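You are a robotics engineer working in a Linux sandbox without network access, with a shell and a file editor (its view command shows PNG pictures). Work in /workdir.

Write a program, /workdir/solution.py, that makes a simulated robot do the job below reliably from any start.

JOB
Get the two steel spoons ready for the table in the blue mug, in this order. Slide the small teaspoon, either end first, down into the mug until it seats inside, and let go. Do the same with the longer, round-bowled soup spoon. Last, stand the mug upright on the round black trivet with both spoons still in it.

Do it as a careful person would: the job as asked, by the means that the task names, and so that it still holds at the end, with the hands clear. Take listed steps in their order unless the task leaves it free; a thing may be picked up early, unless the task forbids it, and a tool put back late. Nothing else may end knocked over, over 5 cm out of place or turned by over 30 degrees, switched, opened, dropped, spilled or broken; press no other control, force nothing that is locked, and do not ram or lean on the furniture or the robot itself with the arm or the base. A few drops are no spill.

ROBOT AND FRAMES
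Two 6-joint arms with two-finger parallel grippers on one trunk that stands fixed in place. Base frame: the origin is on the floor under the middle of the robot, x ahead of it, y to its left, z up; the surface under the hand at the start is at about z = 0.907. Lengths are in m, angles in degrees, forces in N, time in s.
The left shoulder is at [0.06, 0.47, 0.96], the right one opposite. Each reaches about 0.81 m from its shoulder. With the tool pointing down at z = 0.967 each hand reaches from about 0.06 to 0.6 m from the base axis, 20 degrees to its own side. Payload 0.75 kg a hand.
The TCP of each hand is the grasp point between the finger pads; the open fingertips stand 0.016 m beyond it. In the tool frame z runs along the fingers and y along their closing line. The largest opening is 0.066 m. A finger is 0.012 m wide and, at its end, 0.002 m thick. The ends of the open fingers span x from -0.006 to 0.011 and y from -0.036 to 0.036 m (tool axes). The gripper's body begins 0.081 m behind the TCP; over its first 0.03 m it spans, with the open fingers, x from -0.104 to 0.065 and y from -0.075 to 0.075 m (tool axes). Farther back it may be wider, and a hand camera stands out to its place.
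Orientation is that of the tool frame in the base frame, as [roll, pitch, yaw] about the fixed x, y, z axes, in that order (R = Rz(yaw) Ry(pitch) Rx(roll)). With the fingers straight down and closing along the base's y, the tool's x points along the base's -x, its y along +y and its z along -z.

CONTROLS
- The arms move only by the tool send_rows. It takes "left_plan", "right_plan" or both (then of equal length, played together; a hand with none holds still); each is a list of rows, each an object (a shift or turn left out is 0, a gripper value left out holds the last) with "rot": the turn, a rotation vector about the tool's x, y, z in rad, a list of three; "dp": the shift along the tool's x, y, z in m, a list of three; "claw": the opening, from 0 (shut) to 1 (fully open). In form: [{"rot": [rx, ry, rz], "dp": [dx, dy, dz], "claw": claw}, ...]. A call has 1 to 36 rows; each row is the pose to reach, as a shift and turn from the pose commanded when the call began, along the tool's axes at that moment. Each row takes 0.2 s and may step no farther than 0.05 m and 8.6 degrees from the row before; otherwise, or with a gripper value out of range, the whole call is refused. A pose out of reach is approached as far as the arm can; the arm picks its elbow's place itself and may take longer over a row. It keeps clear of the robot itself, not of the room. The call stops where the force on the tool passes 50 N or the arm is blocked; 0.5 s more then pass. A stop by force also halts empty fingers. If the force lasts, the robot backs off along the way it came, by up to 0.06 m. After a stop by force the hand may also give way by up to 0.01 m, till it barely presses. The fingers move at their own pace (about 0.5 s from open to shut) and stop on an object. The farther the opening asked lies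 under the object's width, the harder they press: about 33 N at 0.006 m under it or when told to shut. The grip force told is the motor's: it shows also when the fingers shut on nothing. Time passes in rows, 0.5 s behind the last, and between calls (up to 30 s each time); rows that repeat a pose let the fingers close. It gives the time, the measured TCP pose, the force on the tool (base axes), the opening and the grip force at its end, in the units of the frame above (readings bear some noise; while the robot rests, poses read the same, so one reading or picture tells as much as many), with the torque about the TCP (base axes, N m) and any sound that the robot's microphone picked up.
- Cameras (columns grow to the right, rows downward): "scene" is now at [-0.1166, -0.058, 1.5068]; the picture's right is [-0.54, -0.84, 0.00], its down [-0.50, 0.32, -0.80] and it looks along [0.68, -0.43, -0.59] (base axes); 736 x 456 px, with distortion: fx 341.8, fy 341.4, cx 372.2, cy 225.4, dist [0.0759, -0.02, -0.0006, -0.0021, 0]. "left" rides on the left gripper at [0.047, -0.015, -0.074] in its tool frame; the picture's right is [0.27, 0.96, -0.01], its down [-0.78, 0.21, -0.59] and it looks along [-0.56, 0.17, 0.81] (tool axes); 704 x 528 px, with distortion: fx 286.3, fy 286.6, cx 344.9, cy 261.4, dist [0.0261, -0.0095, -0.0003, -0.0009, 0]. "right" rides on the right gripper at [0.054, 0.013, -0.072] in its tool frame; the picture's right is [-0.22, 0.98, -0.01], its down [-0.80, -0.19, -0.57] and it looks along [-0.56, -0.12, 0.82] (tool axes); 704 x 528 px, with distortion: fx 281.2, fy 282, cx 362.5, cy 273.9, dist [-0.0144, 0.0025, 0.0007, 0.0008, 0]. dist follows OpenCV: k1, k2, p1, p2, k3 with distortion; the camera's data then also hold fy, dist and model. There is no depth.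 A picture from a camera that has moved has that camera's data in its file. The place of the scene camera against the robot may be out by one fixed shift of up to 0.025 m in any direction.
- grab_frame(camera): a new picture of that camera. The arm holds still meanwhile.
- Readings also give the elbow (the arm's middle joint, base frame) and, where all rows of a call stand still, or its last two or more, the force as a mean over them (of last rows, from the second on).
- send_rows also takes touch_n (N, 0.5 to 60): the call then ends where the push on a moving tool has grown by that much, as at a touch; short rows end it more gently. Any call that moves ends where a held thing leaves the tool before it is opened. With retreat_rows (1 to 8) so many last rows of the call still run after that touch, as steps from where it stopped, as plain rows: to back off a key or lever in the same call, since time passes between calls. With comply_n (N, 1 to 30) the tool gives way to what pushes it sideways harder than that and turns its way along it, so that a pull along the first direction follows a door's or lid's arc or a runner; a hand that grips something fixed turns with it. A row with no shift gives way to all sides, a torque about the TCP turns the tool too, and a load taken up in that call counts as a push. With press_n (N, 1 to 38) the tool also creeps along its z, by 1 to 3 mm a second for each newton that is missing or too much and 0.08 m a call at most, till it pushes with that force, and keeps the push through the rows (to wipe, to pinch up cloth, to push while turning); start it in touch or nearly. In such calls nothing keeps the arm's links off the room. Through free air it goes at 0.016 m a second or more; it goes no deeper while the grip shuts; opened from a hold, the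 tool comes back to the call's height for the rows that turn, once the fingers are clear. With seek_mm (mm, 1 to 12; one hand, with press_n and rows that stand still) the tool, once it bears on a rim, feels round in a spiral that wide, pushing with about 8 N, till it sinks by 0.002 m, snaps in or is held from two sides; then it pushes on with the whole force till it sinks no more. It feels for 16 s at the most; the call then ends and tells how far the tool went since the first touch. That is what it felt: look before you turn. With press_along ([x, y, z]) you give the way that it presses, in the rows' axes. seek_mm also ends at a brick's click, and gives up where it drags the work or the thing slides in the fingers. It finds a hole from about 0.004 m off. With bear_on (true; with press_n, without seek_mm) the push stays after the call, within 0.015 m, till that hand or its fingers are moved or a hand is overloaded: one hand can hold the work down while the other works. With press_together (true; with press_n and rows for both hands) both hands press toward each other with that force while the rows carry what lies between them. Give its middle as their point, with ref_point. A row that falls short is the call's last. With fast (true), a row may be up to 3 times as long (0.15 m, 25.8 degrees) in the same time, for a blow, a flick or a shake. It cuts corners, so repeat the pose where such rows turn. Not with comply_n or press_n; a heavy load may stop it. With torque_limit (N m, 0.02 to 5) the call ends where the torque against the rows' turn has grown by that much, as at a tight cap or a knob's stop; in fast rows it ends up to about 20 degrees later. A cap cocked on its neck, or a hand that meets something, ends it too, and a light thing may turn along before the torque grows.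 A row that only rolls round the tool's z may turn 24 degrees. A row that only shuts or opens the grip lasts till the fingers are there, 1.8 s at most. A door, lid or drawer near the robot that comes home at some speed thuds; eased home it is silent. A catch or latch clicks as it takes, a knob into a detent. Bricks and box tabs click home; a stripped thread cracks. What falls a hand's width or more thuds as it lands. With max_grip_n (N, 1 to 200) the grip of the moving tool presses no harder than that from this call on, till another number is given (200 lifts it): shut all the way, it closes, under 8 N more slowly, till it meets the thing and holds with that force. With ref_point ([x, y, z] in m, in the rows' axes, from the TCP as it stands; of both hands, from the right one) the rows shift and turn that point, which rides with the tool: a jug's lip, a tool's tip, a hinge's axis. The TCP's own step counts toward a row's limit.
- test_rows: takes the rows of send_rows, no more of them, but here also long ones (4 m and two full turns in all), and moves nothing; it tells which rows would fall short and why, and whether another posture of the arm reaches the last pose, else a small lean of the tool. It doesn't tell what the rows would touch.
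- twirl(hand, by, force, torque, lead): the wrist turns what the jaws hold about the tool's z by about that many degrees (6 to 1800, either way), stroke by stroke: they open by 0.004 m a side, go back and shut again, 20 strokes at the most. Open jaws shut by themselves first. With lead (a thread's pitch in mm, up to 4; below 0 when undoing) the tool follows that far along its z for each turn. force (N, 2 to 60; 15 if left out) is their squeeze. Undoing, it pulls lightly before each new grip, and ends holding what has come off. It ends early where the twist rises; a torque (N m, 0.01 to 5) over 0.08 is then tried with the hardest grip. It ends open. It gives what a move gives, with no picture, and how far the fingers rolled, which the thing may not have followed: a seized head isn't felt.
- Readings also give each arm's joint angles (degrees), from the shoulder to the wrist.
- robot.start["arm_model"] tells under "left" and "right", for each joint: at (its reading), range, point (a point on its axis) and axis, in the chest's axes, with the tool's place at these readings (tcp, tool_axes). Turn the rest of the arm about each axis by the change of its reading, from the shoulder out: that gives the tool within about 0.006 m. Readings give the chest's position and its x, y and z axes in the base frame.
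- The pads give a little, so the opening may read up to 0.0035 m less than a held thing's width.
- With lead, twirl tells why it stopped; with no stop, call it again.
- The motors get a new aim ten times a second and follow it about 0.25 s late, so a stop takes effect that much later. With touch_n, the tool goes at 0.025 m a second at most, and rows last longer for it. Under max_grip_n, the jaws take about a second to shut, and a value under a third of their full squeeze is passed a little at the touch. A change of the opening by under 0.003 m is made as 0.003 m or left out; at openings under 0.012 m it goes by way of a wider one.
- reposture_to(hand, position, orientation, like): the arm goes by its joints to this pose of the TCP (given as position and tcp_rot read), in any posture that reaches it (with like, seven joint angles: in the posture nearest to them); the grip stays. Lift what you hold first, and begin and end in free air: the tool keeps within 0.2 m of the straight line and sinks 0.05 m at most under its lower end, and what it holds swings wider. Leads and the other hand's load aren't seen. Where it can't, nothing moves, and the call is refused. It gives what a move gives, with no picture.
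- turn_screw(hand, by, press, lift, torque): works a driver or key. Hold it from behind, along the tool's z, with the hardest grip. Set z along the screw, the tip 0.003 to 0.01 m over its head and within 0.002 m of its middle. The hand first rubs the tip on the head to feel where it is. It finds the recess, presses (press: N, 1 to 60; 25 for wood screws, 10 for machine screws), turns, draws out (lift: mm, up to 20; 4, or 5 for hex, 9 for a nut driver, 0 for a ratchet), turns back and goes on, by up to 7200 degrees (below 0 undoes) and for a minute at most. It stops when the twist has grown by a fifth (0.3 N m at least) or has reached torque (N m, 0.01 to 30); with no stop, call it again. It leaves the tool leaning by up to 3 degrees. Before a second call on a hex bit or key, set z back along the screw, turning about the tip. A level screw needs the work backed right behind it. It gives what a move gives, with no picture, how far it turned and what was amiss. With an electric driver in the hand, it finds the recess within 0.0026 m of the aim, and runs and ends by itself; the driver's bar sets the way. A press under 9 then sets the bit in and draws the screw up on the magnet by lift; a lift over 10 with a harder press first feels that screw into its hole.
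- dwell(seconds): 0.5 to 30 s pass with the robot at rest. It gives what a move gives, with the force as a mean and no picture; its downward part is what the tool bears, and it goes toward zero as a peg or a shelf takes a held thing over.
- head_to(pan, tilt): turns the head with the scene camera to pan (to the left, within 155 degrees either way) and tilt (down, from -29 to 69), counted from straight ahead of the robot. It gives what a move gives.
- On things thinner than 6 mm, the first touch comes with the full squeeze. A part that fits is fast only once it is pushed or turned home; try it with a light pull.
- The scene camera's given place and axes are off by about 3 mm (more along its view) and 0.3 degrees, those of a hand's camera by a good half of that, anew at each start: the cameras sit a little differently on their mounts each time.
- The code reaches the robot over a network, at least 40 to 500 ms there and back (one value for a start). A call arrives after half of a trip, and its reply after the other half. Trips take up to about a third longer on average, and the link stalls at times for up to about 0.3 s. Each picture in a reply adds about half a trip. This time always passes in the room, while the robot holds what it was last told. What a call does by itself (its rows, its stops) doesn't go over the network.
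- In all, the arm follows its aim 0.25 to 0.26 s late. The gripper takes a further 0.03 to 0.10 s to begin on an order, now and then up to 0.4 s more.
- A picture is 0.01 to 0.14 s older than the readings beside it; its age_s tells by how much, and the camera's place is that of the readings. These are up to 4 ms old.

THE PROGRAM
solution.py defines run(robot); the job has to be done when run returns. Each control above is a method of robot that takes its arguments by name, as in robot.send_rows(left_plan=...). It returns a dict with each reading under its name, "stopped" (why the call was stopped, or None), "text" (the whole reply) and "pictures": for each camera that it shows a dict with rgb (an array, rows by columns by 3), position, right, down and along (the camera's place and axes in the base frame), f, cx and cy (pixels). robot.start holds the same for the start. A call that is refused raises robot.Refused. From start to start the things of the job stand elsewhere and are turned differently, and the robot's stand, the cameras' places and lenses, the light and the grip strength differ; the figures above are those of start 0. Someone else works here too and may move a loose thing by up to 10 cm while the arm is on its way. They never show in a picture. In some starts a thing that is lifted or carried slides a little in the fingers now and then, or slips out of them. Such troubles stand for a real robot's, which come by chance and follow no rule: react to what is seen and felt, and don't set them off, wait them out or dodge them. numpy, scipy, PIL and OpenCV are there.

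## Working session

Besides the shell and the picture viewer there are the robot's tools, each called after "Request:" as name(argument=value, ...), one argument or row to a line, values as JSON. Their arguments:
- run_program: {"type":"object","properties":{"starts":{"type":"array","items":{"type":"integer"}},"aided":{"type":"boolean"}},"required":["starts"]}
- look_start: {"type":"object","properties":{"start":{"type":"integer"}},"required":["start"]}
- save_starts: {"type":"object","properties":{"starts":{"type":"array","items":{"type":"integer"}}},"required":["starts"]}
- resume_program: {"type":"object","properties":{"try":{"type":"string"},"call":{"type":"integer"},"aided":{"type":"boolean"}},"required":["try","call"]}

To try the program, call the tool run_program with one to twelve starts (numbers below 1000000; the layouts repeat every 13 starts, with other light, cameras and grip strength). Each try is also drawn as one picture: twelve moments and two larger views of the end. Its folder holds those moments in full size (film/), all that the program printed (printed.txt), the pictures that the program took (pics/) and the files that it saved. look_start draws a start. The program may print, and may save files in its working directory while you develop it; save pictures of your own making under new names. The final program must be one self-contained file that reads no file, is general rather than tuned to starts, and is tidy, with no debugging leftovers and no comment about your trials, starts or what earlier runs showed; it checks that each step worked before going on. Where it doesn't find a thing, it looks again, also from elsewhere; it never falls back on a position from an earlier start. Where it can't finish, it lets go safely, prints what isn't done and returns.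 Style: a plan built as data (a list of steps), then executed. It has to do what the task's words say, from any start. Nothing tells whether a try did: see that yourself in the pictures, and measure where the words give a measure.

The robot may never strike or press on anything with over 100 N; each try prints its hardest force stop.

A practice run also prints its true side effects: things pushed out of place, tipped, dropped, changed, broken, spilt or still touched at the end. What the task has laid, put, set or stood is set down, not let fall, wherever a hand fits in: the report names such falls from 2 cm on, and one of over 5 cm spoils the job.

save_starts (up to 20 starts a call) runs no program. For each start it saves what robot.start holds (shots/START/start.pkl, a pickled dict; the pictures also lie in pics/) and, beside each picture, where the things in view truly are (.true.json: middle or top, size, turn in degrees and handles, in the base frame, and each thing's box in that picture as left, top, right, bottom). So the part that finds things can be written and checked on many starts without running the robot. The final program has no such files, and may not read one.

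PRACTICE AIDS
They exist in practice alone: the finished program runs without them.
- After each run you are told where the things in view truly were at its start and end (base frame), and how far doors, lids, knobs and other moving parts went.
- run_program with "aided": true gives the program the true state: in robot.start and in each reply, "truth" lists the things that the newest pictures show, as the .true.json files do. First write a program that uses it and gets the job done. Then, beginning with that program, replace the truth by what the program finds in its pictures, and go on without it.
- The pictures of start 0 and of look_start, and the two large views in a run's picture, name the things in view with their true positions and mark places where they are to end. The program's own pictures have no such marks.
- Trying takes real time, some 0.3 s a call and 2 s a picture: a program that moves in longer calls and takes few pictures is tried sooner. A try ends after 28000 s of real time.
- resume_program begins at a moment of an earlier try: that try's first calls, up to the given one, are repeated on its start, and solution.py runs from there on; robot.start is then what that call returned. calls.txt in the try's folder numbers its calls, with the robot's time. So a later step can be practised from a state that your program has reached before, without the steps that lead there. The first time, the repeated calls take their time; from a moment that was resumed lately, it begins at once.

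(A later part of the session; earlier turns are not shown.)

```bash
cd /workdir; cat src/30_view.py src/40_mug.py src/45_counter.py
```

```text
# ---------------------------------------------------------------------------------------------- pictures

class View:
    """A picture with its camera's lens, place and axes, and a mask of what the robot's fingers leave free."""

    def __init__(self, picture):
        self.rgb = np.asarray(picture["rgb"], np.float32)
        self.grey = self.rgb.mean(axis=2)
        self.place = np.array(picture["position"], float)
        self.axes = np.column_stack([picture["right"], picture["down"], picture["along"]])
        self.focal = np.array([picture["f"], picture.get("fy", picture["f"])], float)
        self.middle = np.array([picture["cx"], picture["cy"]], float)
        self.distortion = np.array(picture.get("dist", np.zeros(5)), float)
        self.free = np.ones(self.grey.shape, np.float32)

    def pixels(self, points):
        """Where points show in the picture; those behind the camera land far outside it."""
        local = (points - self.place) @ self.axes
        x, y = np.moveaxis(np.clip(local[..., :2] / np.maximum(local[..., 2:], 1e-6), -20, 20), -1, 0)
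        k1, k2, p1, p2, k3 = self.distortion
        square = np.minimum(x * x + y * y, 3.5)
        radial = 1 + square * (k1 + square * (k2 + square * k3)) + 2 * (p1 * y + p2 * x)
        return np.stack([x * radial + p2 * square, y * radial + p1 * square], axis=-1) * self.focal + self.middle

    def local_rays(self, pixels):
        """Unit rays through pixels, in the camera's own axes."""
        lens = np.array([[self.focal[0], 0, self.middle[0]], [0, self.focal[1], self.middle[1]], [0, 0, 1]])
        flat = cv2.undistortPoints(np.array(pixels, float).reshape(-1, 1, 2), lens, self.distortion)[:, 0]
        return unit(np.column_stack([flat, np.ones(len(flat))]))

    def on_level(self, pixels, z):
        """The points at height z that show at these pixels."""
        rays = self.local_rays(pixels) @ self.axes.T
        return self.place + rays * ((z - self.place[2]) / np.minimum(rays[:, 2:], -1e-3))

    def at(self, image, points):
        """The values of an image of this view where the points show."""
        return sampled(image, self.pixels(points))

    def sees(self, points):
        return self.at(self.free, points) > 0.99

    def pixel_size(self, point):
        return length(point - self.place) / self.focal[0]


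def sampled(image, pixels):
    """Interpolated values of an image at an array of pixels; zero outside it."""
    flat = pixels.reshape(-1, 2).astype(np.float32)
    rows = np.resize(flat, (len(flat) // 1024 + 1, 1024, 2))
    values = cv2.remap(image, rows, None, cv2.INTER_LINEAR)
    return values.reshape((-1,) + image.shape[2:])[:len(flat)].reshape(pixels.shape[:-1] + image.shape[2:])


def blurred(image, sigma):
    return cv2.GaussianBlur(image.astype(np.float32), (0, 0), sigma)


def disc(radius):
    size = 2 * int(round(radius)) + 1
    return cv2.getStructuringElement(cv2.MORPH_ELLIPSE, (size, size))


def level_grid(low, high, cell, z):
    """Points of a level grid between two corners, indexed by x, then y."""
    x, y = np.meshgrid(np.arange(low[0], high[0], cell), np.arange(low[1], high[1], cell), indexing="ij")
    return np.stack([x, y, np.full(x.shape, z)], axis=-1)


class HandCamera:
    """The camera on an arm's gripper."""

    FINGER_HULL = np.array([[0.008, -0.001, 0.018], [-0.007, -0.001, 0.018], [0.008, 0.004, 0.018], [0.026, -0.001, -0.045],
                            [-0.03, -0.001, -0.066], [0.028, 0.03, -0.045], [0.028, 0.12, -0.045], [-0.03, 0.12, -0.066]])

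    def __init__(self, arm):
        self.arm = arm
        view = View(arm.link.robot.start["pictures"][arm.hand])
        place, rot = arm.read_pose()
        self.mount_place, self.mount_axes = (view.place - place) @ rot, rot.T @ view.axes

    def pose(self, joints):
        place, rot = forward(self.arm.hand, joints)
        return place + rot @ self.mount_place, rot @ self.mount_axes

    def look(self):
        return self.view_of(self.arm.link.call("grab_frame", camera=self.arm.hand)["pictures"][self.arm.hand])

    def view_of(self, picture):
        view = View(picture)
        rot = view.axes @ self.mount_axes.T
        place = view.place - rot @ self.mount_place
        view.read_joints = backward(self.arm.hand, place, rot)
        for side in (-1, 1):
            hull = (self.FINGER_HULL + [0, self.arm.opening / 2, 0]) * [1, side, 1]
            cv2.fillConvexPoly(view.free, cv2.convexHull(view.pixels(place + hull @ rot.T).astype(np.int32)), 0)
        view.place, view.axes = self.pose(view.read_joints + self.arm.offsets)
        return view

    def calibrate(self, views):
        """Find the joints' offsets with which the rays to features seen in two views meet, and correct the views."""
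        first, second, rays_first, rays_second = shared_features(views)
        if len(set(zip(first, second))) < len(views):
            raise Trouble(f"the {self.arm.hand} camera's pictures have too little in common to calibrate the arm")
        read = np.array([view.read_joints for view in views])
        read_places = forward(self.arm.hand, read)[0]
        usual_offsets = np.array([1.0, 1.0, 1.0, 3.0, 2.0, 4.0]) * DEG
        usual_play = np.r_[[0.0015] * 3, [0.2 * DEG] * 3]

        def poses(unknowns):
            places, axes = self.pose(read + unknowns[:6] * usual_offsets)
            play = unknowns[6:].reshape(-1, 6) * usual_play
            return places + play[:, :3], Rotation.from_rotvec(play[:, 3:]).as_matrix() @ axes

        def misfit(unknowns, noise):
            places, axes = poses(unknowns)
            base = unit(places[second] - places[first])
            ray_a, ray_b = rotated(axes[first], rays_first), rotated(axes[second], rays_second)
            across_a, across_b = np.cross(base, ray_a), np.cross(base, ray_b)
            gap = (across_a * ray_b).sum(axis=1) / np.hypot(length(across_a), length(across_b)) / noise
            tcp_error = forward(self.arm.hand, read + unknowns[:6] * usual_offsets)[0] - read_places
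            return np.r_[tempered(gap), unknowns, tcp_error.mean(axis=0) / 0.003]

        unknowns = np.zeros(6 + 6 * len(views))
        for noise in (0.03, 0.01, 0.003):
            unknowns = least_squares(misfit, unknowns, args=(noise,), max_nfev=12).x
        self.arm.offsets = unknowns[:6] * usual_offsets
        for view, place, axes in zip(views, *poses(unknowns)):
            view.place, view.axes = place, axes


def tempered(misfit):
    """Misfits scaled so that least squares gives little weight to those well over one."""
    return np.sign(misfit) * np.sqrt(np.log1p(misfit**2))


def shared_features(views):
    """Features matched between pairs of views: both views' numbers and both local rays of each."""
    sift, matcher = cv2.SIFT_create(1200, contrastThreshold=0.02, enable_precise_upscale=True), cv2.BFMatcher()
    found = []
    for view in views:
        evened = (255 * (view.grey / 255)**0.7).astype(np.uint8)
        spots, marks = sift.detectAndCompute(evened, cv2.erode(view.free.astype(np.uint8), disc(6)))
        found.append((view.local_rays([spot.pt for spot in spots]), np.sqrt(marks)) if len(spots) > 10 else None)
    rows = [np.zeros((0, 8))]
    for i, j in combinations([k for k, features in enumerate(found) if features], 2):
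        pairs = [(best.queryIdx, best.trainIdx) for best, other in matcher.knnMatch(found[i][1], found[j][1], k=2)
                 if best.distance < 0.78 * other.distance]
        if len(pairs) < 12:
            continue
        ray_a, ray_b = found[i][0][[a for a, _ in pairs]], found[j][0][[b for _, b in pairs]]
        _, agree = cv2.findEssentialMat(ray_a[:, :2] / ray_a[:, 2:], ray_b[:, :2] / ray_b[:, 2:], np.eye(3),
                                        cv2.RANSAC, 0.999, 0.005)
        if agree is not None and agree.sum() >= 12:
            rows.append(np.column_stack([np.full(len(pairs), i), np.full(len(pairs), j), ray_a, ray_b])[agree[:, 0] > 0])
    rows = np.vstack(rows)
    return rows[:, 0].astype(int), rows[:, 1].astype(int), rows[:, 2:5], rows[:, 5:]


# ---------------------------------------------------------------------------------------------- finding the mug

WORK_LOW, WORK_HIGH = np.array([0.18, -0.85]), np.array([0.92, 0.85])


@dataclass
class Mug:
    foot: np.ndarray
    radius: float = 0.039
    height: float = 0.096
    handle: float = None

    WALL = 0.006
    FLOOR = 0.007

    @property
    def mouth(self):
        return self.foot + self.height * UP


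def blueness(view):
    """From 0 to 1: how much each pixel looks like blue glaze."""
    red, _, blue = cv2.split(blurred(view.rgb, 0.8))
    return np.clip(((blue - red) / (blue + red + 15) - 0.12) / 0.3, 0, 1)


def seen_mean(values, seen, unseen=0.0):
    """The mean along the last axis of what is seen; it goes toward `unseen` where hardly anything is."""
    prior = 0.05 * values.shape[-1]
    return ((values * seen).sum(axis=-1) + prior * unseen) / (seen.sum(axis=-1) + prior)


def find_mug(view, like, low=WORK_LOW, high=WORK_HIGH):
    """The mug between two corners, as a blue wall under a pale mouth; `like` gives its size and level."""
    feet = level_grid(low, high, 0.008, like.foot[2]).reshape(-1, 1, 3)
    facing = bearing(view.place - feet)
    angles, levels = every_mix(np.linspace(-1, 1, 7), np.linspace(0.15, 0.88, 5))
    wall = feet + like.radius * heading(facing + angles) + (like.height * levels)[:, None] * UP
    mouth = feet + like.height * UP + 0.7 * like.radius * heading(np.arange(10) * np.pi / 5)
    angles, levels = every_mix([-np.pi / 2, np.pi / 2], np.linspace(0.1, 0.9, 5))
    beside = feet + 1.3 * like.radius * heading(facing + angles) + (like.height * levels)[:, None] * UP
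    blue = blueness(view)
    in_wall, in_mouth, in_beside = (seen_mean(view.at(blue, part), view.sees(part), unseen)
                                    for part, unseen in ((wall, 0), (mouth, 0.3), (beside, 0.3)))
    score = in_wall - in_mouth - 0.5 * in_beside
    if score.max() < 0.4:
        return None
    return replace(like, foot=feet[score.argmax(), 0])


def mug_outline(mug, view):
    """Points on the rim, the flanks and the foot as the view shows them, with the outline's direction at each."""
    to_camera = view.place - mug.foot
    facing, half = bearing(to_camera), np.arccos(min(mug.radius / length(to_camera[:2]), 1))
    round_rim = np.arange(40) * np.pi / 20
    flanks, levels = every_mix([-1, 1], np.linspace(0.15, 0.85, 8))
    round_foot = facing + half * np.linspace(-0.75, 0.75, 12)
    points = np.vstack([mug.mouth - 0.001 * UP + (mug.radius - 0.0005) * heading(round_rim),
                        mug.foot + mug.radius * heading(facing + flanks * half) + (mug.height * levels)[:, None] * UP,
                        mug.foot + 0.004 * UP + (mug.radius - 0.001) * heading(round_foot)])
    along = np.vstack([heading(round_rim + np.pi / 2), flanks[:, None] * UP, heading(round_foot + np.pi / 2)])
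    return points, along, np.arange(len(points)) < len(round_rim)


def mug_edges(mug, view, reach):
    """The picture's edge nearest to each outline point: its pixel, its normal and whether there is one."""
    points, along, on_rim = mug_outline(mug, view)
    pixels = view.pixels(points)
    normals = unit(view.pixels(points + 0.001 * along) - pixels)[:, ::-1] * [-1, 1]
    span = max(reach / view.pixel_size(mug.mouth), 2.5)
    steps = np.arange(-span, span + 0.1, 0.25)
    across = pixels[:, None] + steps[:, None] * normals[:, None]
    colours = sampled(view.rgb, across)
    profile = np.where(on_rim[:, None], colours[..., 0], colours[..., 2] - colours[..., 0])
    drop = -4 * ndimage.gaussian_filter1d(profile, 3, axis=1, order=1, mode="nearest")
    best = (drop * (1 - 0.4 * (steps / span)**2)).argmax(axis=1)
    rows = np.arange(len(points))
    return across[rows, best], normals, (drop[rows, best] > 2.5) & (sampled(view.free, across).min(axis=1) > 0.99)


def fit_mug(views, mug, level_doubt=0.0001, size_doubt=0.0001, within=0.002):
    """The mug whose outline best matches the views, or None if too little of it does."""
    first = np.r_[mug.foot, mug.radius, mug.height]
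    doubt = np.array([0.03, 0.03, level_doubt, size_doubt / 2, size_doubt])

    def shaped(unknowns):
        values = first + unknowns * doubt
        return replace(mug, foot=values[:3], radius=values[3], height=values[4])

    def gaps(unknowns, edges):
        return np.concatenate([((view.pixels(mug_outline(shaped(unknowns), view)[0]) - pixels) * normals).sum(axis=1)[found]
                               * min(view.pixel_size(mug.mouth), 0.0015)
                               for view, (pixels, normals, found) in zip(views, edges)])

    unknowns = np.zeros(5)
    for reach in (0.016, 0.01, 0.006, 0.004):
        edges = [mug_edges(shaped(unknowns), view, reach) for view in views]
        unknowns = least_squares(lambda x: np.r_[tempered(gaps(x, edges) / (reach / 3)), 0.7 * x], unknowns, max_nfev=8).x
    matching = abs(gaps(unknowns, edges)) < within
    return shaped(unknowns) if matching.sum() >= 24 and matching.mean() > 0.55 else None


def sighted_mug(view, known, reach, size_doubt=0.0001):
    """The mug as one view shows it within `reach` of where it was known to be, or None."""
    rough = find_mug(view, known, known.foot[:2] - reach, known.foot[:2] + reach)
    return rough and fit_mug([view], rough, size_doubt=size_doubt)


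def find_handle(view, mug):
    """How well each of 72 directions of the mug's handle explains the blue beside the mug's body."""
    arc = np.linspace(-1.1, 1.1, 11)
    points = (mug.foot + heading(np.arange(72) * 5 * DEG)[:, None] * (mug.radius * (1 + 0.83 * np.cos(arc)))[:, None]
              + (mug.height * (0.55 + 0.33 * np.sin(arc)))[:, None] * UP)
    beside = view.free.copy()
    body = mug_outline(replace(mug, radius=mug.radius + 0.004), view)[0]
    cv2.fillConvexPoly(beside, cv2.convexHull(view.pixels(body).astype(np.int32)), 0)
    red, _, blue = cv2.split(blurred(view.rgb, 0.8))
    tint = view.at((blue - red) / (blue + red + 15), points)
    shown = view.at(beside, points) > 0.99
    if not shown.any():
        return np.zeros(72)
    return (np.clip((tint - np.median(tint[shown]) - 0.1) / 0.1, -1, 1) * shown).sum(axis=1)


# ---------------------------------------------------------------------------------------------- the counter

def bare_counter(view, level):
    """The mask of pixels that show the bare counter top: wide, even patches of the work area's usual colour."""
    light = np.log(blurred(view.rgb, 1.2) + 12)
    middle = level_grid((0.36, -0.3), (0.62, 0.3), 0.01, level)
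    middle = middle[view.sees(middle)]
    if len(middle) < 50:
        return np.zeros_like(view.free)
    shade = light - np.median(view.at(light, middle), axis=0)
    grey = shade.mean(axis=2)
    slope = np.hypot(*np.gradient(grey))
    busy = (abs(grey) > 0.6) | (np.ptp(shade, axis=2) > 0.25) | (slope > 0.022 + 2 * np.median(view.at(slope, middle)))
    busy = cv2.morphologyEx(busy.astype(np.uint8), cv2.MORPH_CLOSE, disc(3))
    specks = ndimage.label(busy)[0]
    patches = ndimage.label(((busy == 0) | (np.bincount(specks.ravel())[specks] < 60)) & (view.free > 0))[0]
    column, row = view.pixels(middle).astype(int).T
    common = np.nonzero(np.bincount(patches[row, column]) > 0.04 * len(middle))[0]
    return np.isin(patches, common[common > 0]).astype(np.float32)


class Counter:
    """The counter's level and front edge, and the room that the other things on it take up."""

    LOW, HIGH, CELL, TALLEST = np.array([0.1, -1.0]), np.array([1.05, 1.0]), 0.01, 0.32

    def __init__(self, views, level, movable):
        """Carve the room above the counter wherever the views see bare counter through it.

        `movable` lists the places and radii of the job's own things, which are left out.
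        """
        self.level = level
        ground = level_grid(self.LOW, self.HIGH, self.CELL, level)
        rises = np.arange(0, 0.5, self.CELL)
        room = ground[:, :, None] + (rises[rises < self.TALLEST, None] + 0.005) * UP
        bare, seen = 0, 0
        for view in views:
            pixels = view.pixels(room)
            bare, seen = bare + sampled(bare_counter(view, level), pixels), seen + sampled(view.free, pixels)
        empty = bare > np.maximum(0.25 * seen, 0.5)
        facing = abs(ground[0, :, 1]) < 0.4
        self.front = np.median(ground[empty[:, facing, 0].argmax(axis=0), 0, 0])
        heights = np.cumprod(~empty, axis=2).sum(axis=2) * self.CELL
        heights[(heights < 0.035) | (ground[..., 0] < self.front + 0.025)] = 0
        for place, radius in movable:
            heights[length((ground - place)[..., :2]) < radius] = 0
        self.distances = (ndimage.distance_transform_edt(rises >= heights[..., None]) - 0.5) * self.CELL

    def clutter_gap(self, points):
        cells = (points - np.r_[self.LOW, self.level]) / self.CELL
        return ndimage.map_coordinates(self.distances, np.moveaxis(cells, -1, 0), order=1, mode="nearest")
```

```bash
cd /workdir; cat src/50_flat.py
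```

```text
# ---------------------------------------------------------------------------------------------- finding flat things

class TopView:
    """A view redrawn from straight above on a level plane, as the logarithm of its brightness."""

    def __init__(self, view, low, high, cell, z):
        self.eye, self.low, self.cell, self.z = view.place, low, cell, z
        self.points = level_grid(low, high, cell, z)
        self.grain = max(view.pixel_size(self.points.mean(axis=(0, 1))), cell)
        self.seen = view.sees(self.points).astype(np.float32)
        self.light = np.log(view.at(blurred(view.grey, 0.5), self.points) + 8)

    def at(self, image, points):
        on_plane = self.eye + (points - self.eye) * (self.z - self.eye[2]) / (points[..., 2:] - self.eye[2])
        return sampled(image, ((on_plane[..., :2] - self.low) / self.cell)[..., ::-1])

    def smoothed(self, image, weight, width):
        return blurred(image * weight, width / self.cell) / (blurred(weight, width / self.cell) + 1e-6)

    def gleam(self):
        """From 0 to 1: how much brighter each spot is than the counter around it."""
        even = np.where(self.seen > 0, self.smoothed(self.light, self.seen, 0.004), 9).astype(np.float32)
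        floor = cv2.morphologyEx(even, cv2.MORPH_OPEN, disc(0.033 / self.cell))
        counter = self.smoothed(self.light, self.seen * (even < floor + 0.3), 0.015)
        excess = ((np.exp(self.light - np.maximum(counter, floor)) - 1.1) * self.seen).astype(np.float32)
        return np.clip(excess / np.clip(0.7 * cv2.dilate(excess, disc(2 * self.grain / self.cell)), 0.5, 2), 0, 1)


def peaks(score, spacing, count):
    """Indices of the highest local maxima of a map."""
    rows, columns = np.nonzero((score == ndimage.maximum_filter(score, spacing)) & (score > 0))
    order = np.argsort(-score[rows, columns])[:count]
    return rows[order], columns[order]


def climbed(score, start, steps, rounds=20):
    """The parameters near `start` with the highest score, by a narrowing random search. `score` takes many at once."""
    chance = np.random.default_rng(0)
    best, top = np.array(start, float), -np.inf
    for shrink in np.geomspace(1, 0.08, rounds):
        trials = np.vstack([best, best + shrink * np.array(steps) * chance.standard_normal((60, len(best)))])
        scores = score(trials)
        best, top = trials[scores.argmax()], scores.max()
    return best, top


@dataclass(frozen=True)
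class SpoonKind:
    """A spoon's usual length, and its bowl's length and width as shares of that."""
    name: str
    usual_length: float
    bowl_length: float
    bowl_width: float

    def rise(self, back):
        """Height of the lying spoon's edge `back` from its tip, both as shares of its length."""
        along_handle = (back - self.bowl_length) / (1 - self.bowl_length)
        return np.interp(along_handle, [0, 0.12, 0.3, 0.55, 0.8], [0.076, 0.095, 0.076, 0.043, 0.006])

    def bowl(self, grown=0.0):
        """Points round the bowl, `grown` out from its edge, as (back, aside) in shares of the length."""
        angle = np.linspace(0.55, 2 * np.pi - 0.55, 20)
        return np.column_stack([self.bowl_length / 2 + (self.bowl_length / 2 + grown) * np.cos(angle),
                                (self.bowl_width / 2 + grown) * np.sin(angle)])

    def handle(self, side, grown=0.0):
        """Points along the handle: `side` is 0 in its middle and -1 or 1 on its edges."""
        back = np.linspace(self.bowl_length + 0.06, 0.96, 21)
        return np.column_stack([back, side * (np.interp(back, [0.48, 0.87], [0.018, 0.033]) + grown)])

    def outline(self):
        end = [(0.985, -0.024), (0.997, -0.012), (1, 0), (0.997, 0.012), (0.985, 0.024)]
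        return np.vstack([self.bowl(), self.handle(-1), end, self.handle(1)[::-1]])

    def solid(self, shape):
        """Points of a shape from the spot under the tip, with x toward the tip and z up, in shares of the length."""
        back, aside = np.asarray(shape, float).T
        return np.column_stack([-back, aside, self.rise(back)])


TEASPOON = SpoonKind("teaspoon", 0.139, 0.32, 0.205)
SOUP_SPOON = SpoonKind("soup spoon", 0.177, 0.27, 0.257)


@dataclass
class Spoon:
    """A lying spoon: `tip` is on the surface under the bowl's end, and `yaw` points from the handle to the bowl."""
    kind: SpoonKind
    tip: np.ndarray
    yaw: float
    length: float
    likeness: float = 0.0

    def under(self, back):
        return self.tip - back * heading(self.yaw)

    @property
    def middle(self):
        return self.under(self.length / 2)


class SpoonFinder:
    """Matches the shape of a lying spoon to what gleams on the counter between two corners of a view.

    A pose is the x and y of the bowl's middle, the yaw and the length.
    """

    def __init__(self, view, level, low, high, cell):
        self.view, self.level = view, level
        self.top = TopView(view, low, high, cell, level + 0.009)
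        self.gleam = self.top.gleam()

    def points(self, kind, poses, shape):
        bowls = np.column_stack([poses[:, :2], np.full(len(poses), self.level)])
        return carried(bowls, turn("z", poses[:, 2]), poses[:, 3, None, None] * (kind.solid(shape) + [kind.bowl_length / 2, 0, 0]))

    def likeness(self, kind, poses, slack=0.0):
        """How well spoons at these poses match, to within `slack`; 1 at best."""
        top, margin = self.top, (0.001 + 1.5 * self.top.grain + slack) / kind.usual_length
        inside, outside = cv2.dilate(self.gleam, disc(slack / top.cell)), self.gleam

        def lit(image, shape, parts=1):
            points = self.points(kind, poses, shape).reshape(len(poses), parts, -1, 3)
            return seen_mean(top.at(image, points), top.at(top.seen, points) > 0.99, 0.4 if image is inside else 0.1)

        stem = (lit(inside, kind.handle(-0.5), 3) + lit(inside, kind.handle(0.5), 3)) / 2 - np.maximum(
            lit(outside, kind.handle(-1, margin), 3), lit(outside, kind.handle(1, margin), 3))
        bowl = (lit(inside, np.vstack([kind.bowl(-0.012), kind.bowl(-0.04)]))
                - lit(outside, np.vstack([kind.bowl(0.6 * margin), kind.bowl(margin + 0.02)])))
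        end = (lit(inside, [(1 - margin * k, 0) for k in (0.3, 0.8, 1.5)])
               - lit(outside, [(1 + margin * k, 0) for k in (0.3, 0.8, 1.5)]))
        odd_size = np.maximum(abs(poses[:, 3] / kind.usual_length - 1) - 0.1, 0)
        return (0.35 * stem.mean(axis=1) + 0.35 * bowl[:, 0] + 0.1 * end[:, 0]
                + 0.2 * np.hstack([stem, bowl]).min(axis=1) - 3 * odd_size)

    def fitted(self, kind, pose):
        (x, y, yaw, size), likeness = climbed(lambda poses: self.likeness(kind, poses), pose, [0.004, 0.004, 0.05, 0.008])
        return Spoon(kind, np.array([x, y, self.level]) + size * kind.bowl_length / 2 * heading(yaw), wrapped(yaw), size, likeness)

    def candidates(self):
        """Everything that may be a spoon and has bare counter beside its handle."""
        top = self.top
        bare = self.view.at(bare_counter(self.view, self.level), top.points)
        blobs = (top.smoothed(self.gleam, top.seen, 0.011) - top.smoothed(self.gleam, top.seen, 0.028) - 0.05) * top.seen
        bowls = top.points[peaks(blobs * (blurred(bare, 0.04 / top.cell) > 0.25), int(0.02 / top.cell), 40)]
        which, yaws = every_mix(np.arange(len(bowls)), np.arange(120) * 3 * DEG)
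        found = []
        for kind in (TEASPOON, SOUP_SPOON) if len(bowls) else ():
            poses = np.column_stack([bowls[which, :2], yaws, np.full(len(yaws), kind.usual_length)])
            beside = top.at(bare, self.points(kind, poses, np.vstack([kind.handle(-1, 0.13), kind.handle(1, 0.13)])))
            scores = (self.likeness(kind, poses, 0.005) * (beside.mean(axis=1) > 0.35)).reshape(len(bowls), -1)
            found += [self.fitted(kind, poses[k * 120 + scores[k].argmax()])
                      for k in np.argsort(-scores.max(axis=1))[:4] if scores[k].max() > 0.35]
        return found


def find_spoons(views, level):
    """The likeliest lying spoon of each kind that the views show."""
    found = [spoon for view in views for spoon in SpoonFinder(view, level, WORK_LOW, WORK_HIGH, 0.0018).candidates()]
    spoons = {}
    for spoon in sorted(found, key=lambda spoon: -spoon.likeness):
        taken = any(length(spoon.middle - other.middle) < 0.05 and abs(np.sin(spoon.yaw - other.yaw)) < 0.35
                    for other in spoons.values())
        if spoon.likeness > 0.55 and not taken:
            spoons.setdefault(spoon.kind, spoon)
    return spoons


def fit_spoon(view, spoon, length_doubt=0.0001):
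    """The spoon whose outline best follows the picture's edges, near the given one. Its likeness tells how well."""
    shape = spoon.kind.solid(spoon.kind.outline()) + [0.5, 0, -0.04]
    first = np.r_[spoon.middle, spoon.yaw, 0, spoon.length]
    doubt = np.array([0.012, 0.012, 0.003, 0.15, 0.25, length_doubt])
    light, pixel = np.log(view.grey + 8), view.pixel_size(spoon.middle)

    def likeness(poses, slopes):
        axes = turn("z", poses[:, 3]) @ turn("x", poses[:, 4])
        pixels = view.pixels(carried(poses[:, :3] + 0.04 * poses[:, 5:] * UP, axes, poses[:, 5, None, None] * shape))
        along = unit(np.gradient(pixels, axis=1))
        slope = sampled(slopes, pixels)
        inward = slope[..., 0] * along[..., 1] - slope[..., 1] * along[..., 0]
        edge = (np.maximum(inward, -0.6 * inward) - abs((slope * along).sum(axis=-1))) / (length(slope) + 0.1)
        seen = sampled(view.free, pixels) > 0.99
        return (0.35 * seen_mean(edge[:, :20], seen[:, :20]) + 0.65 * seen_mean(edge[:, 20:], seen[:, 20:])
                - 0.01 * (((poses - first) / doubt)**2).sum(axis=1))

    pose = first
    for width, reach in ((0.0025, 0.6), (0.001, 0.25), (0.0004, 0.1)):
        sigma = max(width / pixel, 0.8)
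        slopes = sigma * np.dstack(np.gradient(blurred(light, sigma))[::-1])
        pose, score = climbed(lambda poses: likeness(poses, slopes), pose, doubt * [reach, reach, 0.5, reach, 0.5, 0.5])
    return Spoon(spoon.kind, at_height(pose, spoon.tip[2]) + pose[5] / 2 * heading(pose[3]), wrapped(pose[3]), pose[5], score)


@dataclass
class Trivet:
    top: np.ndarray
    radius: float
    likeness: float = 0.0

    HEIGHT = 0.018


def trivet_pattern(radius, yaw, cell):
    """A ring with seven bars from above: iron light, gaps dark."""
    half = int(1.15 * radius / cell)
    x, y = np.mgrid[-half:half + 1, -half:half + 1] * cell
    out = np.hypot(x, y) / radius
    bars = np.cos(2 * np.pi * (x * np.cos(yaw) + y * np.sin(yaw)) / (0.225 * radius))
    return blurred(np.where(out < 0.89, bars - 0.3, 0.6 * (out < 1)), 0.7)


def find_trivet(view, level, low=WORK_LOW, high=WORK_HIGH):
    """The trivet between two corners."""
    top = TopView(view, low - 0.11, high + 0.11, 0.0025, level + Trivet.HEIGHT)
    if top.seen.sum() < 1000:
        return None
    pale = top.light > np.percentile(top.light[top.seen > 0], 35) + 0.8
    dark = top.seen * (cv2.dilate(pale.astype(np.uint8), disc(3)) == 0)
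    relief = (np.clip(top.light - top.smoothed(top.light, dark, 0.025), -0.25, 0.25) * dark).astype(np.float32)
    best = Trivet(None, 0.0)
    for radius in np.arange(0.076, 0.106, 0.003):
        area = np.ones_like(trivet_pattern(radius, 0, top.cell))
        strength = np.sqrt(np.maximum(cv2.matchTemplate(relief**2, area, cv2.TM_CCORR), 0) + 0.002 * area.size)
        for yaw in np.arange(36) * 5 * DEG:
            pattern = trivet_pattern(radius, yaw, top.cell)
            score = cv2.matchTemplate(relief, pattern / np.linalg.norm(pattern), cv2.TM_CCORR) / strength
            if score.max() > best.likeness:
                row, column = np.array(np.unravel_index(score.argmax(), score.shape)) + len(pattern) // 2
                best = Trivet(top.points[row, column], radius, score.max())
    return best if best.likeness > 0.35 else None
```

```bash
cd /workdir; cat src/60_plan.py
```

```text
# ---------------------------------------------------------------------------------------------- choosing poses and ways

# Balls that cover the hand, as x, y, z in tool axes and a radius.
HAND_BALLS = np.array([[0, 0.018, -0.035, 0.017], [0, -0.018, -0.035, 0.017], [0, 0.028, -0.062, 0.026],
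                       [0, -0.028, -0.062, 0.026], [0, 0.047, -0.097, 0.03], [0, -0.047, -0.097, 0.03],
                       [-0.076, 0.018, -0.105, 0.03], [-0.076, -0.018, -0.105, 0.03], [0.048, 0, -0.085, 0.026],
                       [0, 0, -0.14, 0.042], [0, 0, -HAND, 0.045]])
OPEN_JAW_BALLS = np.array([[0, 0.03, 0.005, 0.012], [0, -0.03, 0.005, 0.012], [0, 0.05, -0.055, 0.026], [0, -0.05, -0.055, 0.026]])
TOO_COSTLY = 9.0


def pinch(value, easy, tight):
    """A cost that is 0 while the value is easy, 1 where it is tight, and steep beyond that."""
    excess = np.maximum((value - easy) / (tight - easy), 0)
    return excess**2 + 20 * np.maximum(excess - 1, 0)**2


def cylinder_gap(points, top, radius):
    beside, above = length((points - top)[..., :2]) - radius, points[..., 2] - top[2]
    return np.hypot(np.maximum(beside, 0), np.maximum(above, 0)) + np.minimum(np.maximum(beside, above), 0)


@dataclass
class Scene:
    """What is known of the counter and the things on it.

    `standing` holds the bearing toward which each spoon in the mug leans, and `kept_free` the bearing of the part of
    the rim that the hand needs to carry the mug.
    """
    level: float
    mug: Mug = None
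    trivet: Trivet = None
    counter: Counter = None
    lying: dict = field(default_factory=dict)
    standing: dict = field(default_factory=dict)
    kept_free: float = 0.0

    def set_level(self, level):
        for point in [self.mug.foot, self.trivet.top] + [spoon.tip for spoon in self.lying.values()]:
            point[2] += level - self.level
        self.level = level

    def mug_gap(self, points):
        """Distance to the mug, its handle and the spoons that stand in it."""
        mug = self.mug
        gaps = [cylinder_gap(points, mug.mouth, mug.radius)]
        gaps += [cylinder_gap(points, mug.mouth + out * mug.radius * heading(mug.handle) - 0.006 * UP, 0.009)
                 for out in (1.2, 1.5, 1.8)]
        gaps += [length(points - point) - 0.008 for kind, lean in self.standing.items() for point in standing_handle(mug, kind, lean)[::2]]
        return np.min(gaps, axis=0)

    def cost(self, hand, joints, more_balls=np.zeros((0, 4)), with_mug=True):
        """How near these joint angles bring the arm to its limits and to things."""
        place, rot = forward(hand, joints)
        balls = np.vstack([HAND_BALLS, more_balls])
        bend, wrist = elbow(hand, joints)[..., None, :], (place - HAND * rot[..., 2])[..., None, :]
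        centres = np.concatenate([carried(place, rot, balls[:, :3]), bend + np.arange(4)[:, None] / 4 * (wrist - bend)], axis=-2)
        radii = np.r_[balls[:, 3], [0.045] * 4]
        margin = np.r_[HAND_BALLS[:, 3] / 0.03, np.full(len(more_balls) + 4, 2.0)]
        gaps = np.minimum(centres[..., 2] - self.level, cylinder_gap(centres, self.trivet.top, self.trivet.radius))
        if with_mug:
            gaps = np.minimum(gaps, self.mug_gap(centres))
        return (pinch(np.minimum(joints - JOINT_MIN, JOINT_MAX - joints), 22 * DEG, 5 * DEG).sum(axis=-1)
                + pinch((gaps - radii) / margin, 0.03, 0.01).max(axis=-1)
                + pinch(self.counter.clutter_gap(centres) - radii, 0.07, 0.025).max(axis=-1))

    def pose_cost(self, hand, place, rot, **options):
        return self.cost(hand, backward(hand, place, rot), **options)

    def spot_cost(self, places, radius):
        """How crowded these spots of the counter are for a thing of this radius, the mug left aside."""
        gaps = [self.counter.clutter_gap(places), places[..., 0] - self.counter.front,
                length((places - self.trivet.top)[..., :2]) - self.trivet.radius]
        gaps += [length((places - spoon.under(share * spoon.length))[..., :2]) - 0.015
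                 for spoon in self.lying.values() for share in np.linspace(0.1, 1, 5)]
        return pinch(np.min(gaps, axis=0) - radius, 0.06, 0.015)


def standing_handle(mug, kind, lean):
    """Points on the part of a spoon that stands out of the mug, when it leans toward the bearing `lean`."""
    across, depth = 1.6 * mug.radius, mug.height - Mug.FLOOR
    inside = np.hypot(across, depth)
    out = np.linspace(0, max(kind.usual_length - inside, 0.02), 7)[:, None] / inside
    return mug.mouth + (mug.radius - Mug.WALL + across * out) * heading(lean)[..., None, :] + depth * out * UP


def route(start, goal, cost):
    """A smooth way between two sets of joint angles, bent so that `cost` stays low along it."""
    share = np.linspace(0, 1, 33)
    waves = np.sin(np.pi * np.outer(share, [1, 2, 3, 4])) / [1, 2, 3, 4]

    def ways(bends):
        return start + share[:, None] * (goal - start) + waves @ bends.reshape(-1, 4, 6)

    def totals(bends):
        return np.log1p(cost(ways(bends)).mean(axis=1) + 0.15 * (bends**2).sum(axis=1))

    def with_slope(bend):
        values = totals(np.vstack([bend, bend + 1e-4 * np.eye(len(bend))]))
        return values[0], (values[1:] - values[0]) / 1e-4

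    guesses = np.random.default_rng(0).standard_normal((150, 24)) * np.linspace(0, 0.4, 150)[:, None]
    way = ways(minimize(with_slope, guesses[totals(guesses).argmin()], jac=True, method="L-BFGS-B", options={"maxfun": 45}).x)[0]
    costs = cost(way)
    if costs.max() > TOO_COSTLY + max(costs[0], costs[-1]):
        raise Trouble("no clear way was found for the arm")
    return way


@dataclass
class SpoonGrip:
    """A hold on a lying spoon's handle, `back` from its tip.

    The tool tilts toward the bowl by `tilt`, is rolled by `roll` (none or half a turn) and comes in turned by
    `skew` against the handle, which the jaws straighten as they shut.
    """
    hand: str
    back: float
    tilt: float
    roll: float
    skew: float

    @property
    def axes(self):
        """The tool's axes in those of the held spoon: x toward the bowl, z out of its face."""
        return tool_axes(0.0, self.tilt, self.roll)

    def offset(self, spoon):
        """From the spoon's tip to the TCP, in the held spoon's axes."""
        height = FINGERTIP * np.cos(self.tilt) + 0.008 * abs(np.sin(self.tilt))
        ahead = -self.back - (height - spoon.length * spoon.kind.rise(self.back / spoon.length)) * np.tan(self.tilt)
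        return np.stack([ahead, np.zeros(np.shape(ahead)), height], axis=-1)

    def on_counter(self, spoon):
        axes = turn("z", spoon.yaw + self.skew)
        return spoon.under(self.back) + rotated(axes, self.offset(spoon) + [self.back, 0, 0]), axes @ self.axes

    def at_mug(self, spoon, mug, lean, slant):
        """The TCP's places high over the mug, just over its mouth and with the spoon seated, and the tool's axes.

        The spoon's handle is `slant` from upright, toward the bearing `lean`.
        """
        axes = turn("z", lean + np.pi) @ turn("y", np.pi / 2 - slant)
        to_tcp = rotated(axes, self.offset(spoon) - spoon.length * spoon.kind.rise(0) * UP)
        aside = np.tan(slant)[..., None] * heading(lean)
        tips = [mug.mouth + 0.05 * UP - 0.008 * aside, mug.mouth + 0.018 * UP - 0.008 * aside,
                mug.foot + Mug.FLOOR * UP - 0.4 * (mug.height - Mug.FLOOR) * aside]
        return [tip + to_tcp for tip in tips], axes @ self.axes


def hover_over(place, rot, height):
    """The place `height` above a grip, on the way that the hand comes in by."""
    return place + height * (UP - 0.5 * rot[..., 2] * [1, 1, 0])


def cheapest(costs, *choices):
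    best = np.argmin(costs)
    return (costs[best], *(choice[best] for choice in choices))


def choose_insertion(scene, spoon, grip):
    """The cost, lean and slant of the best way to put a spoon held like this into the mug."""
    leans, slants = every_mix(np.arange(-180, 180, 10) * DEG, np.array([8, 15, 22]) * DEG)
    places, rot = grip.at_mug(spoon, scene.mug, leans, slants)
    costs = np.max([scene.pose_cost(grip.hand, place, rot) for place in places], axis=0)
    costs += pinch(abs(wrapped(leans - scene.kept_free)), 115 * DEG, 75 * DEG)
    return cheapest(costs + 0.3 * pinch(slants, 22 * DEG, 8 * DEG), leans, slants)


def grip_cost(scene, spoon, grip):
    place, rot = grip.on_counter(spoon)
    return np.max([scene.pose_cost(grip.hand, hover_over(place, rot, height), rot) for height in (0, 0.05)], axis=0)


def choose_spoon_grip(scene, spoon):
    """The cost and grip that serve best to take the spoon and to put it into the mug."""
    back = min(spoon.length - 0.02, scene.mug.height + 0.02)
    skews = np.arange(-20, 21, 5) * DEG
    options = []
    for hand, tilt, roll in zip(*every_mix(list(SIDE), np.arange(-40, 41, 10) * DEG, [0, np.pi])):
        grip = SpoonGrip(str(hand), back, tilt, roll, skews)
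        cost, grip.skew = cheapest(grip_cost(scene, spoon, grip) + (skews / (14 * DEG))**2, skews)
        if cost < TOO_COSTLY:
            cost += choose_insertion(scene, spoon, grip)[0] + pinch(abs(tilt), 20 * DEG, 40 * DEG) + 0.1 * roll
        options.append((cost, grip))
    return min(options, key=lambda option: option[0])


def choose_fetching_grip(scene, spoon):
    """The cost and grip that serve best just to take the spoon, however it then sits in the hand."""
    options = []
    for hand, share in zip(*every_mix(list(SIDE), [0.45, 0.6])):
        tilts, rolls, skews = every_mix(np.arange(-60, 61, 5) * DEG, [0, np.pi], np.arange(-45, 46, 5) * DEG)
        costs = grip_cost(scene, spoon, SpoonGrip(str(hand), share * spoon.length, tilts, rolls, skews))
        cost, *angles = cheapest(costs + (skews / (25 * DEG))**2 + pinch(abs(tilts), 25 * DEG, 55 * DEG), tilts, rolls, skews)
        options.append((cost, SpoonGrip(str(hand), share * spoon.length, *angles)))
    return min(options, key=lambda option: option[0])


def choose_lay_down(scene, spoon, grip):
    """The held spoon as it would best lie on the counter to be taken anew."""
    spots = level_grid((scene.counter.front + 0.06, -0.5), (0.65, 0.5), 0.03, scene.level).reshape(-1, 3)
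    which, yaws = every_mix(np.arange(len(spots)), spoon.yaw + np.arange(-90, 91, 22.5) * DEG)
    laid = replace(spoon, tip=spots[which] + spoon.length / 2 * heading(yaws), yaw=yaws)
    costs = grip_cost(scene, laid, grip) + 2 * length(laid.middle - spoon.middle) + 0.1 * (yaws - spoon.yaw)**2
    costs += np.min([grip_cost(scene, laid, SpoonGrip(grip.hand, 0.115, 10 * DEG, roll, 0.0)) for roll in (0, np.pi)], axis=0)
    for point in (laid.tip, laid.middle, laid.under(spoon.length)):
        costs += scene.spot_cost(point, 0.02) + pinch(scene.mug_gap(point), 0.09, 0.04)
    _, tip, yaw = cheapest(costs, laid.tip, yaws)
    return replace(spoon, tip=tip, yaw=yaw)


@dataclass
class MugGrip:
    """A hold on the mug's rim, on the left (`side` 1) or right (-1) as seen along the tool's `azimuth`."""
    hand: str
    azimuth: float
    tilt: float
    side: float

    def pose(self, mug, mouth, swing=0.0):
        """The tool's pose with the mug's mouth at `mouth` and the mug turned by `swing`."""
        azimuth, tilt, side = self.azimuth + swing, np.asarray(self.tilt)[..., None], np.asarray(self.side)[..., None]
        depth = np.interp(tilt, np.array([30, 45, 55]) * DEG, [0.02, 0.016, 0.012])
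        rot = tool_axes(azimuth, self.tilt)
        tips = (mouth + side * (mug.radius - Mug.WALL / 2) * heading(azimuth + np.pi / 2)
                + depth * (0.65 * np.tan(tilt) * heading(azimuth) - UP))
        return tips - FINGERTIP * rot[..., 2], rot


def choose_set_down(scene, grip, feet, extra_costs):
    """The cost, foot place and swing of the best way to set the held mug down at one of these places."""
    which, swings = every_mix(np.arange(len(feet)), np.arange(-120, 121, 10) * DEG)
    mug, feet = scene.mug, feet[which]
    place, rot = grip.pose(mug, feet + mug.height * UP, swings)
    handles = feet + 1.7 * mug.radius * heading(mug.handle + swings) + mug.height / 2 * UP
    costs = (scene.pose_cost(grip.hand, place + 0.025 * UP, rot, with_mug=False) + extra_costs[which]
             + pinch(scene.counter.clutter_gap(handles), 0.06, 0.02) + 0.2 * swings**2)
    return cheapest(costs, feet, swings)


def choose_mug_grip(scene, hand, feet, extra_costs):
    """The cost and grip that serve best to take the mug and to set it down at one of these places."""
    grips = MugGrip(hand, *every_mix(np.arange(-120, 121, 8) * DEG, np.array([20, 30, 38, 45, 50, 55]) * DEG, [-1, 1]))
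    place, rot = grips.pose(scene.mug, scene.mug.mouth)
    costs = np.max([scene.pose_cost(hand, hover_over(place, rot, height), rot) for height in (0, 0.045)], axis=0)
    costs += pinch(grips.tilt, 38 * DEG, 55 * DEG)
    for taken in [scene.mug.handle, *scene.standing.values()]:
        costs += pinch(abs(wrapped(grips.azimuth + grips.side * np.pi / 2 - taken)), 80 * DEG, 42 * DEG)
    options = []
    for k in np.argsort(costs)[:80]:
        grip = MugGrip(hand, grips.azimuth[k], grips.tilt[k], grips.side[k])
        options.append((costs[k] + choose_set_down(scene, grip, feet, extra_costs)[0], grip))
    return min(options, key=lambda option: option[0])


def trivet_places(scene, hand):
    """Places for the mug's foot, from the trivet's middle a little toward the arm, and what each costs."""
    short = np.arange(5) * 0.005
    return scene.trivet.top + short[:, None] * heading(bearing(shoulder(hand) - scene.trivet.top)), (short / 0.011)**2


def handy_places(scene):
    """Free places of the counter where the mug would be easy to reach for both arms, and what each costs."""
    spots = level_grid((scene.counter.front + 0.07, -0.16), (0.62, 0.16), 0.02, scene.level).reshape(-1, 3)
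    costs = scene.spot_cost(spots, 1.6 * scene.mug.radius) + 2 * length(spots - scene.mug.foot)
    for hand in SIDE:
        costs += pinch(length((spots - shoulder(hand))[:, :2]), 0.56, 0.68)
    best = np.argsort(costs)[:8]
    return spots[best], costs[best]


def looking(hand, swing, reach, height, target, aside=0.0, roll=0.0):
    """Joint angles with the wrist held high and the hand's camera looking past the fingers at the target."""
    wrist = shoulder(hand) + reach * heading(swing) + height * UP
    line = unit(target - wrist)
    rot = tool_axes(bearing(line) + aside, np.arccos(-line[2]), roll) @ turn("y", 12 * DEG)
    return backward(hand, wrist + HAND * rot[:, 2], rot)
```

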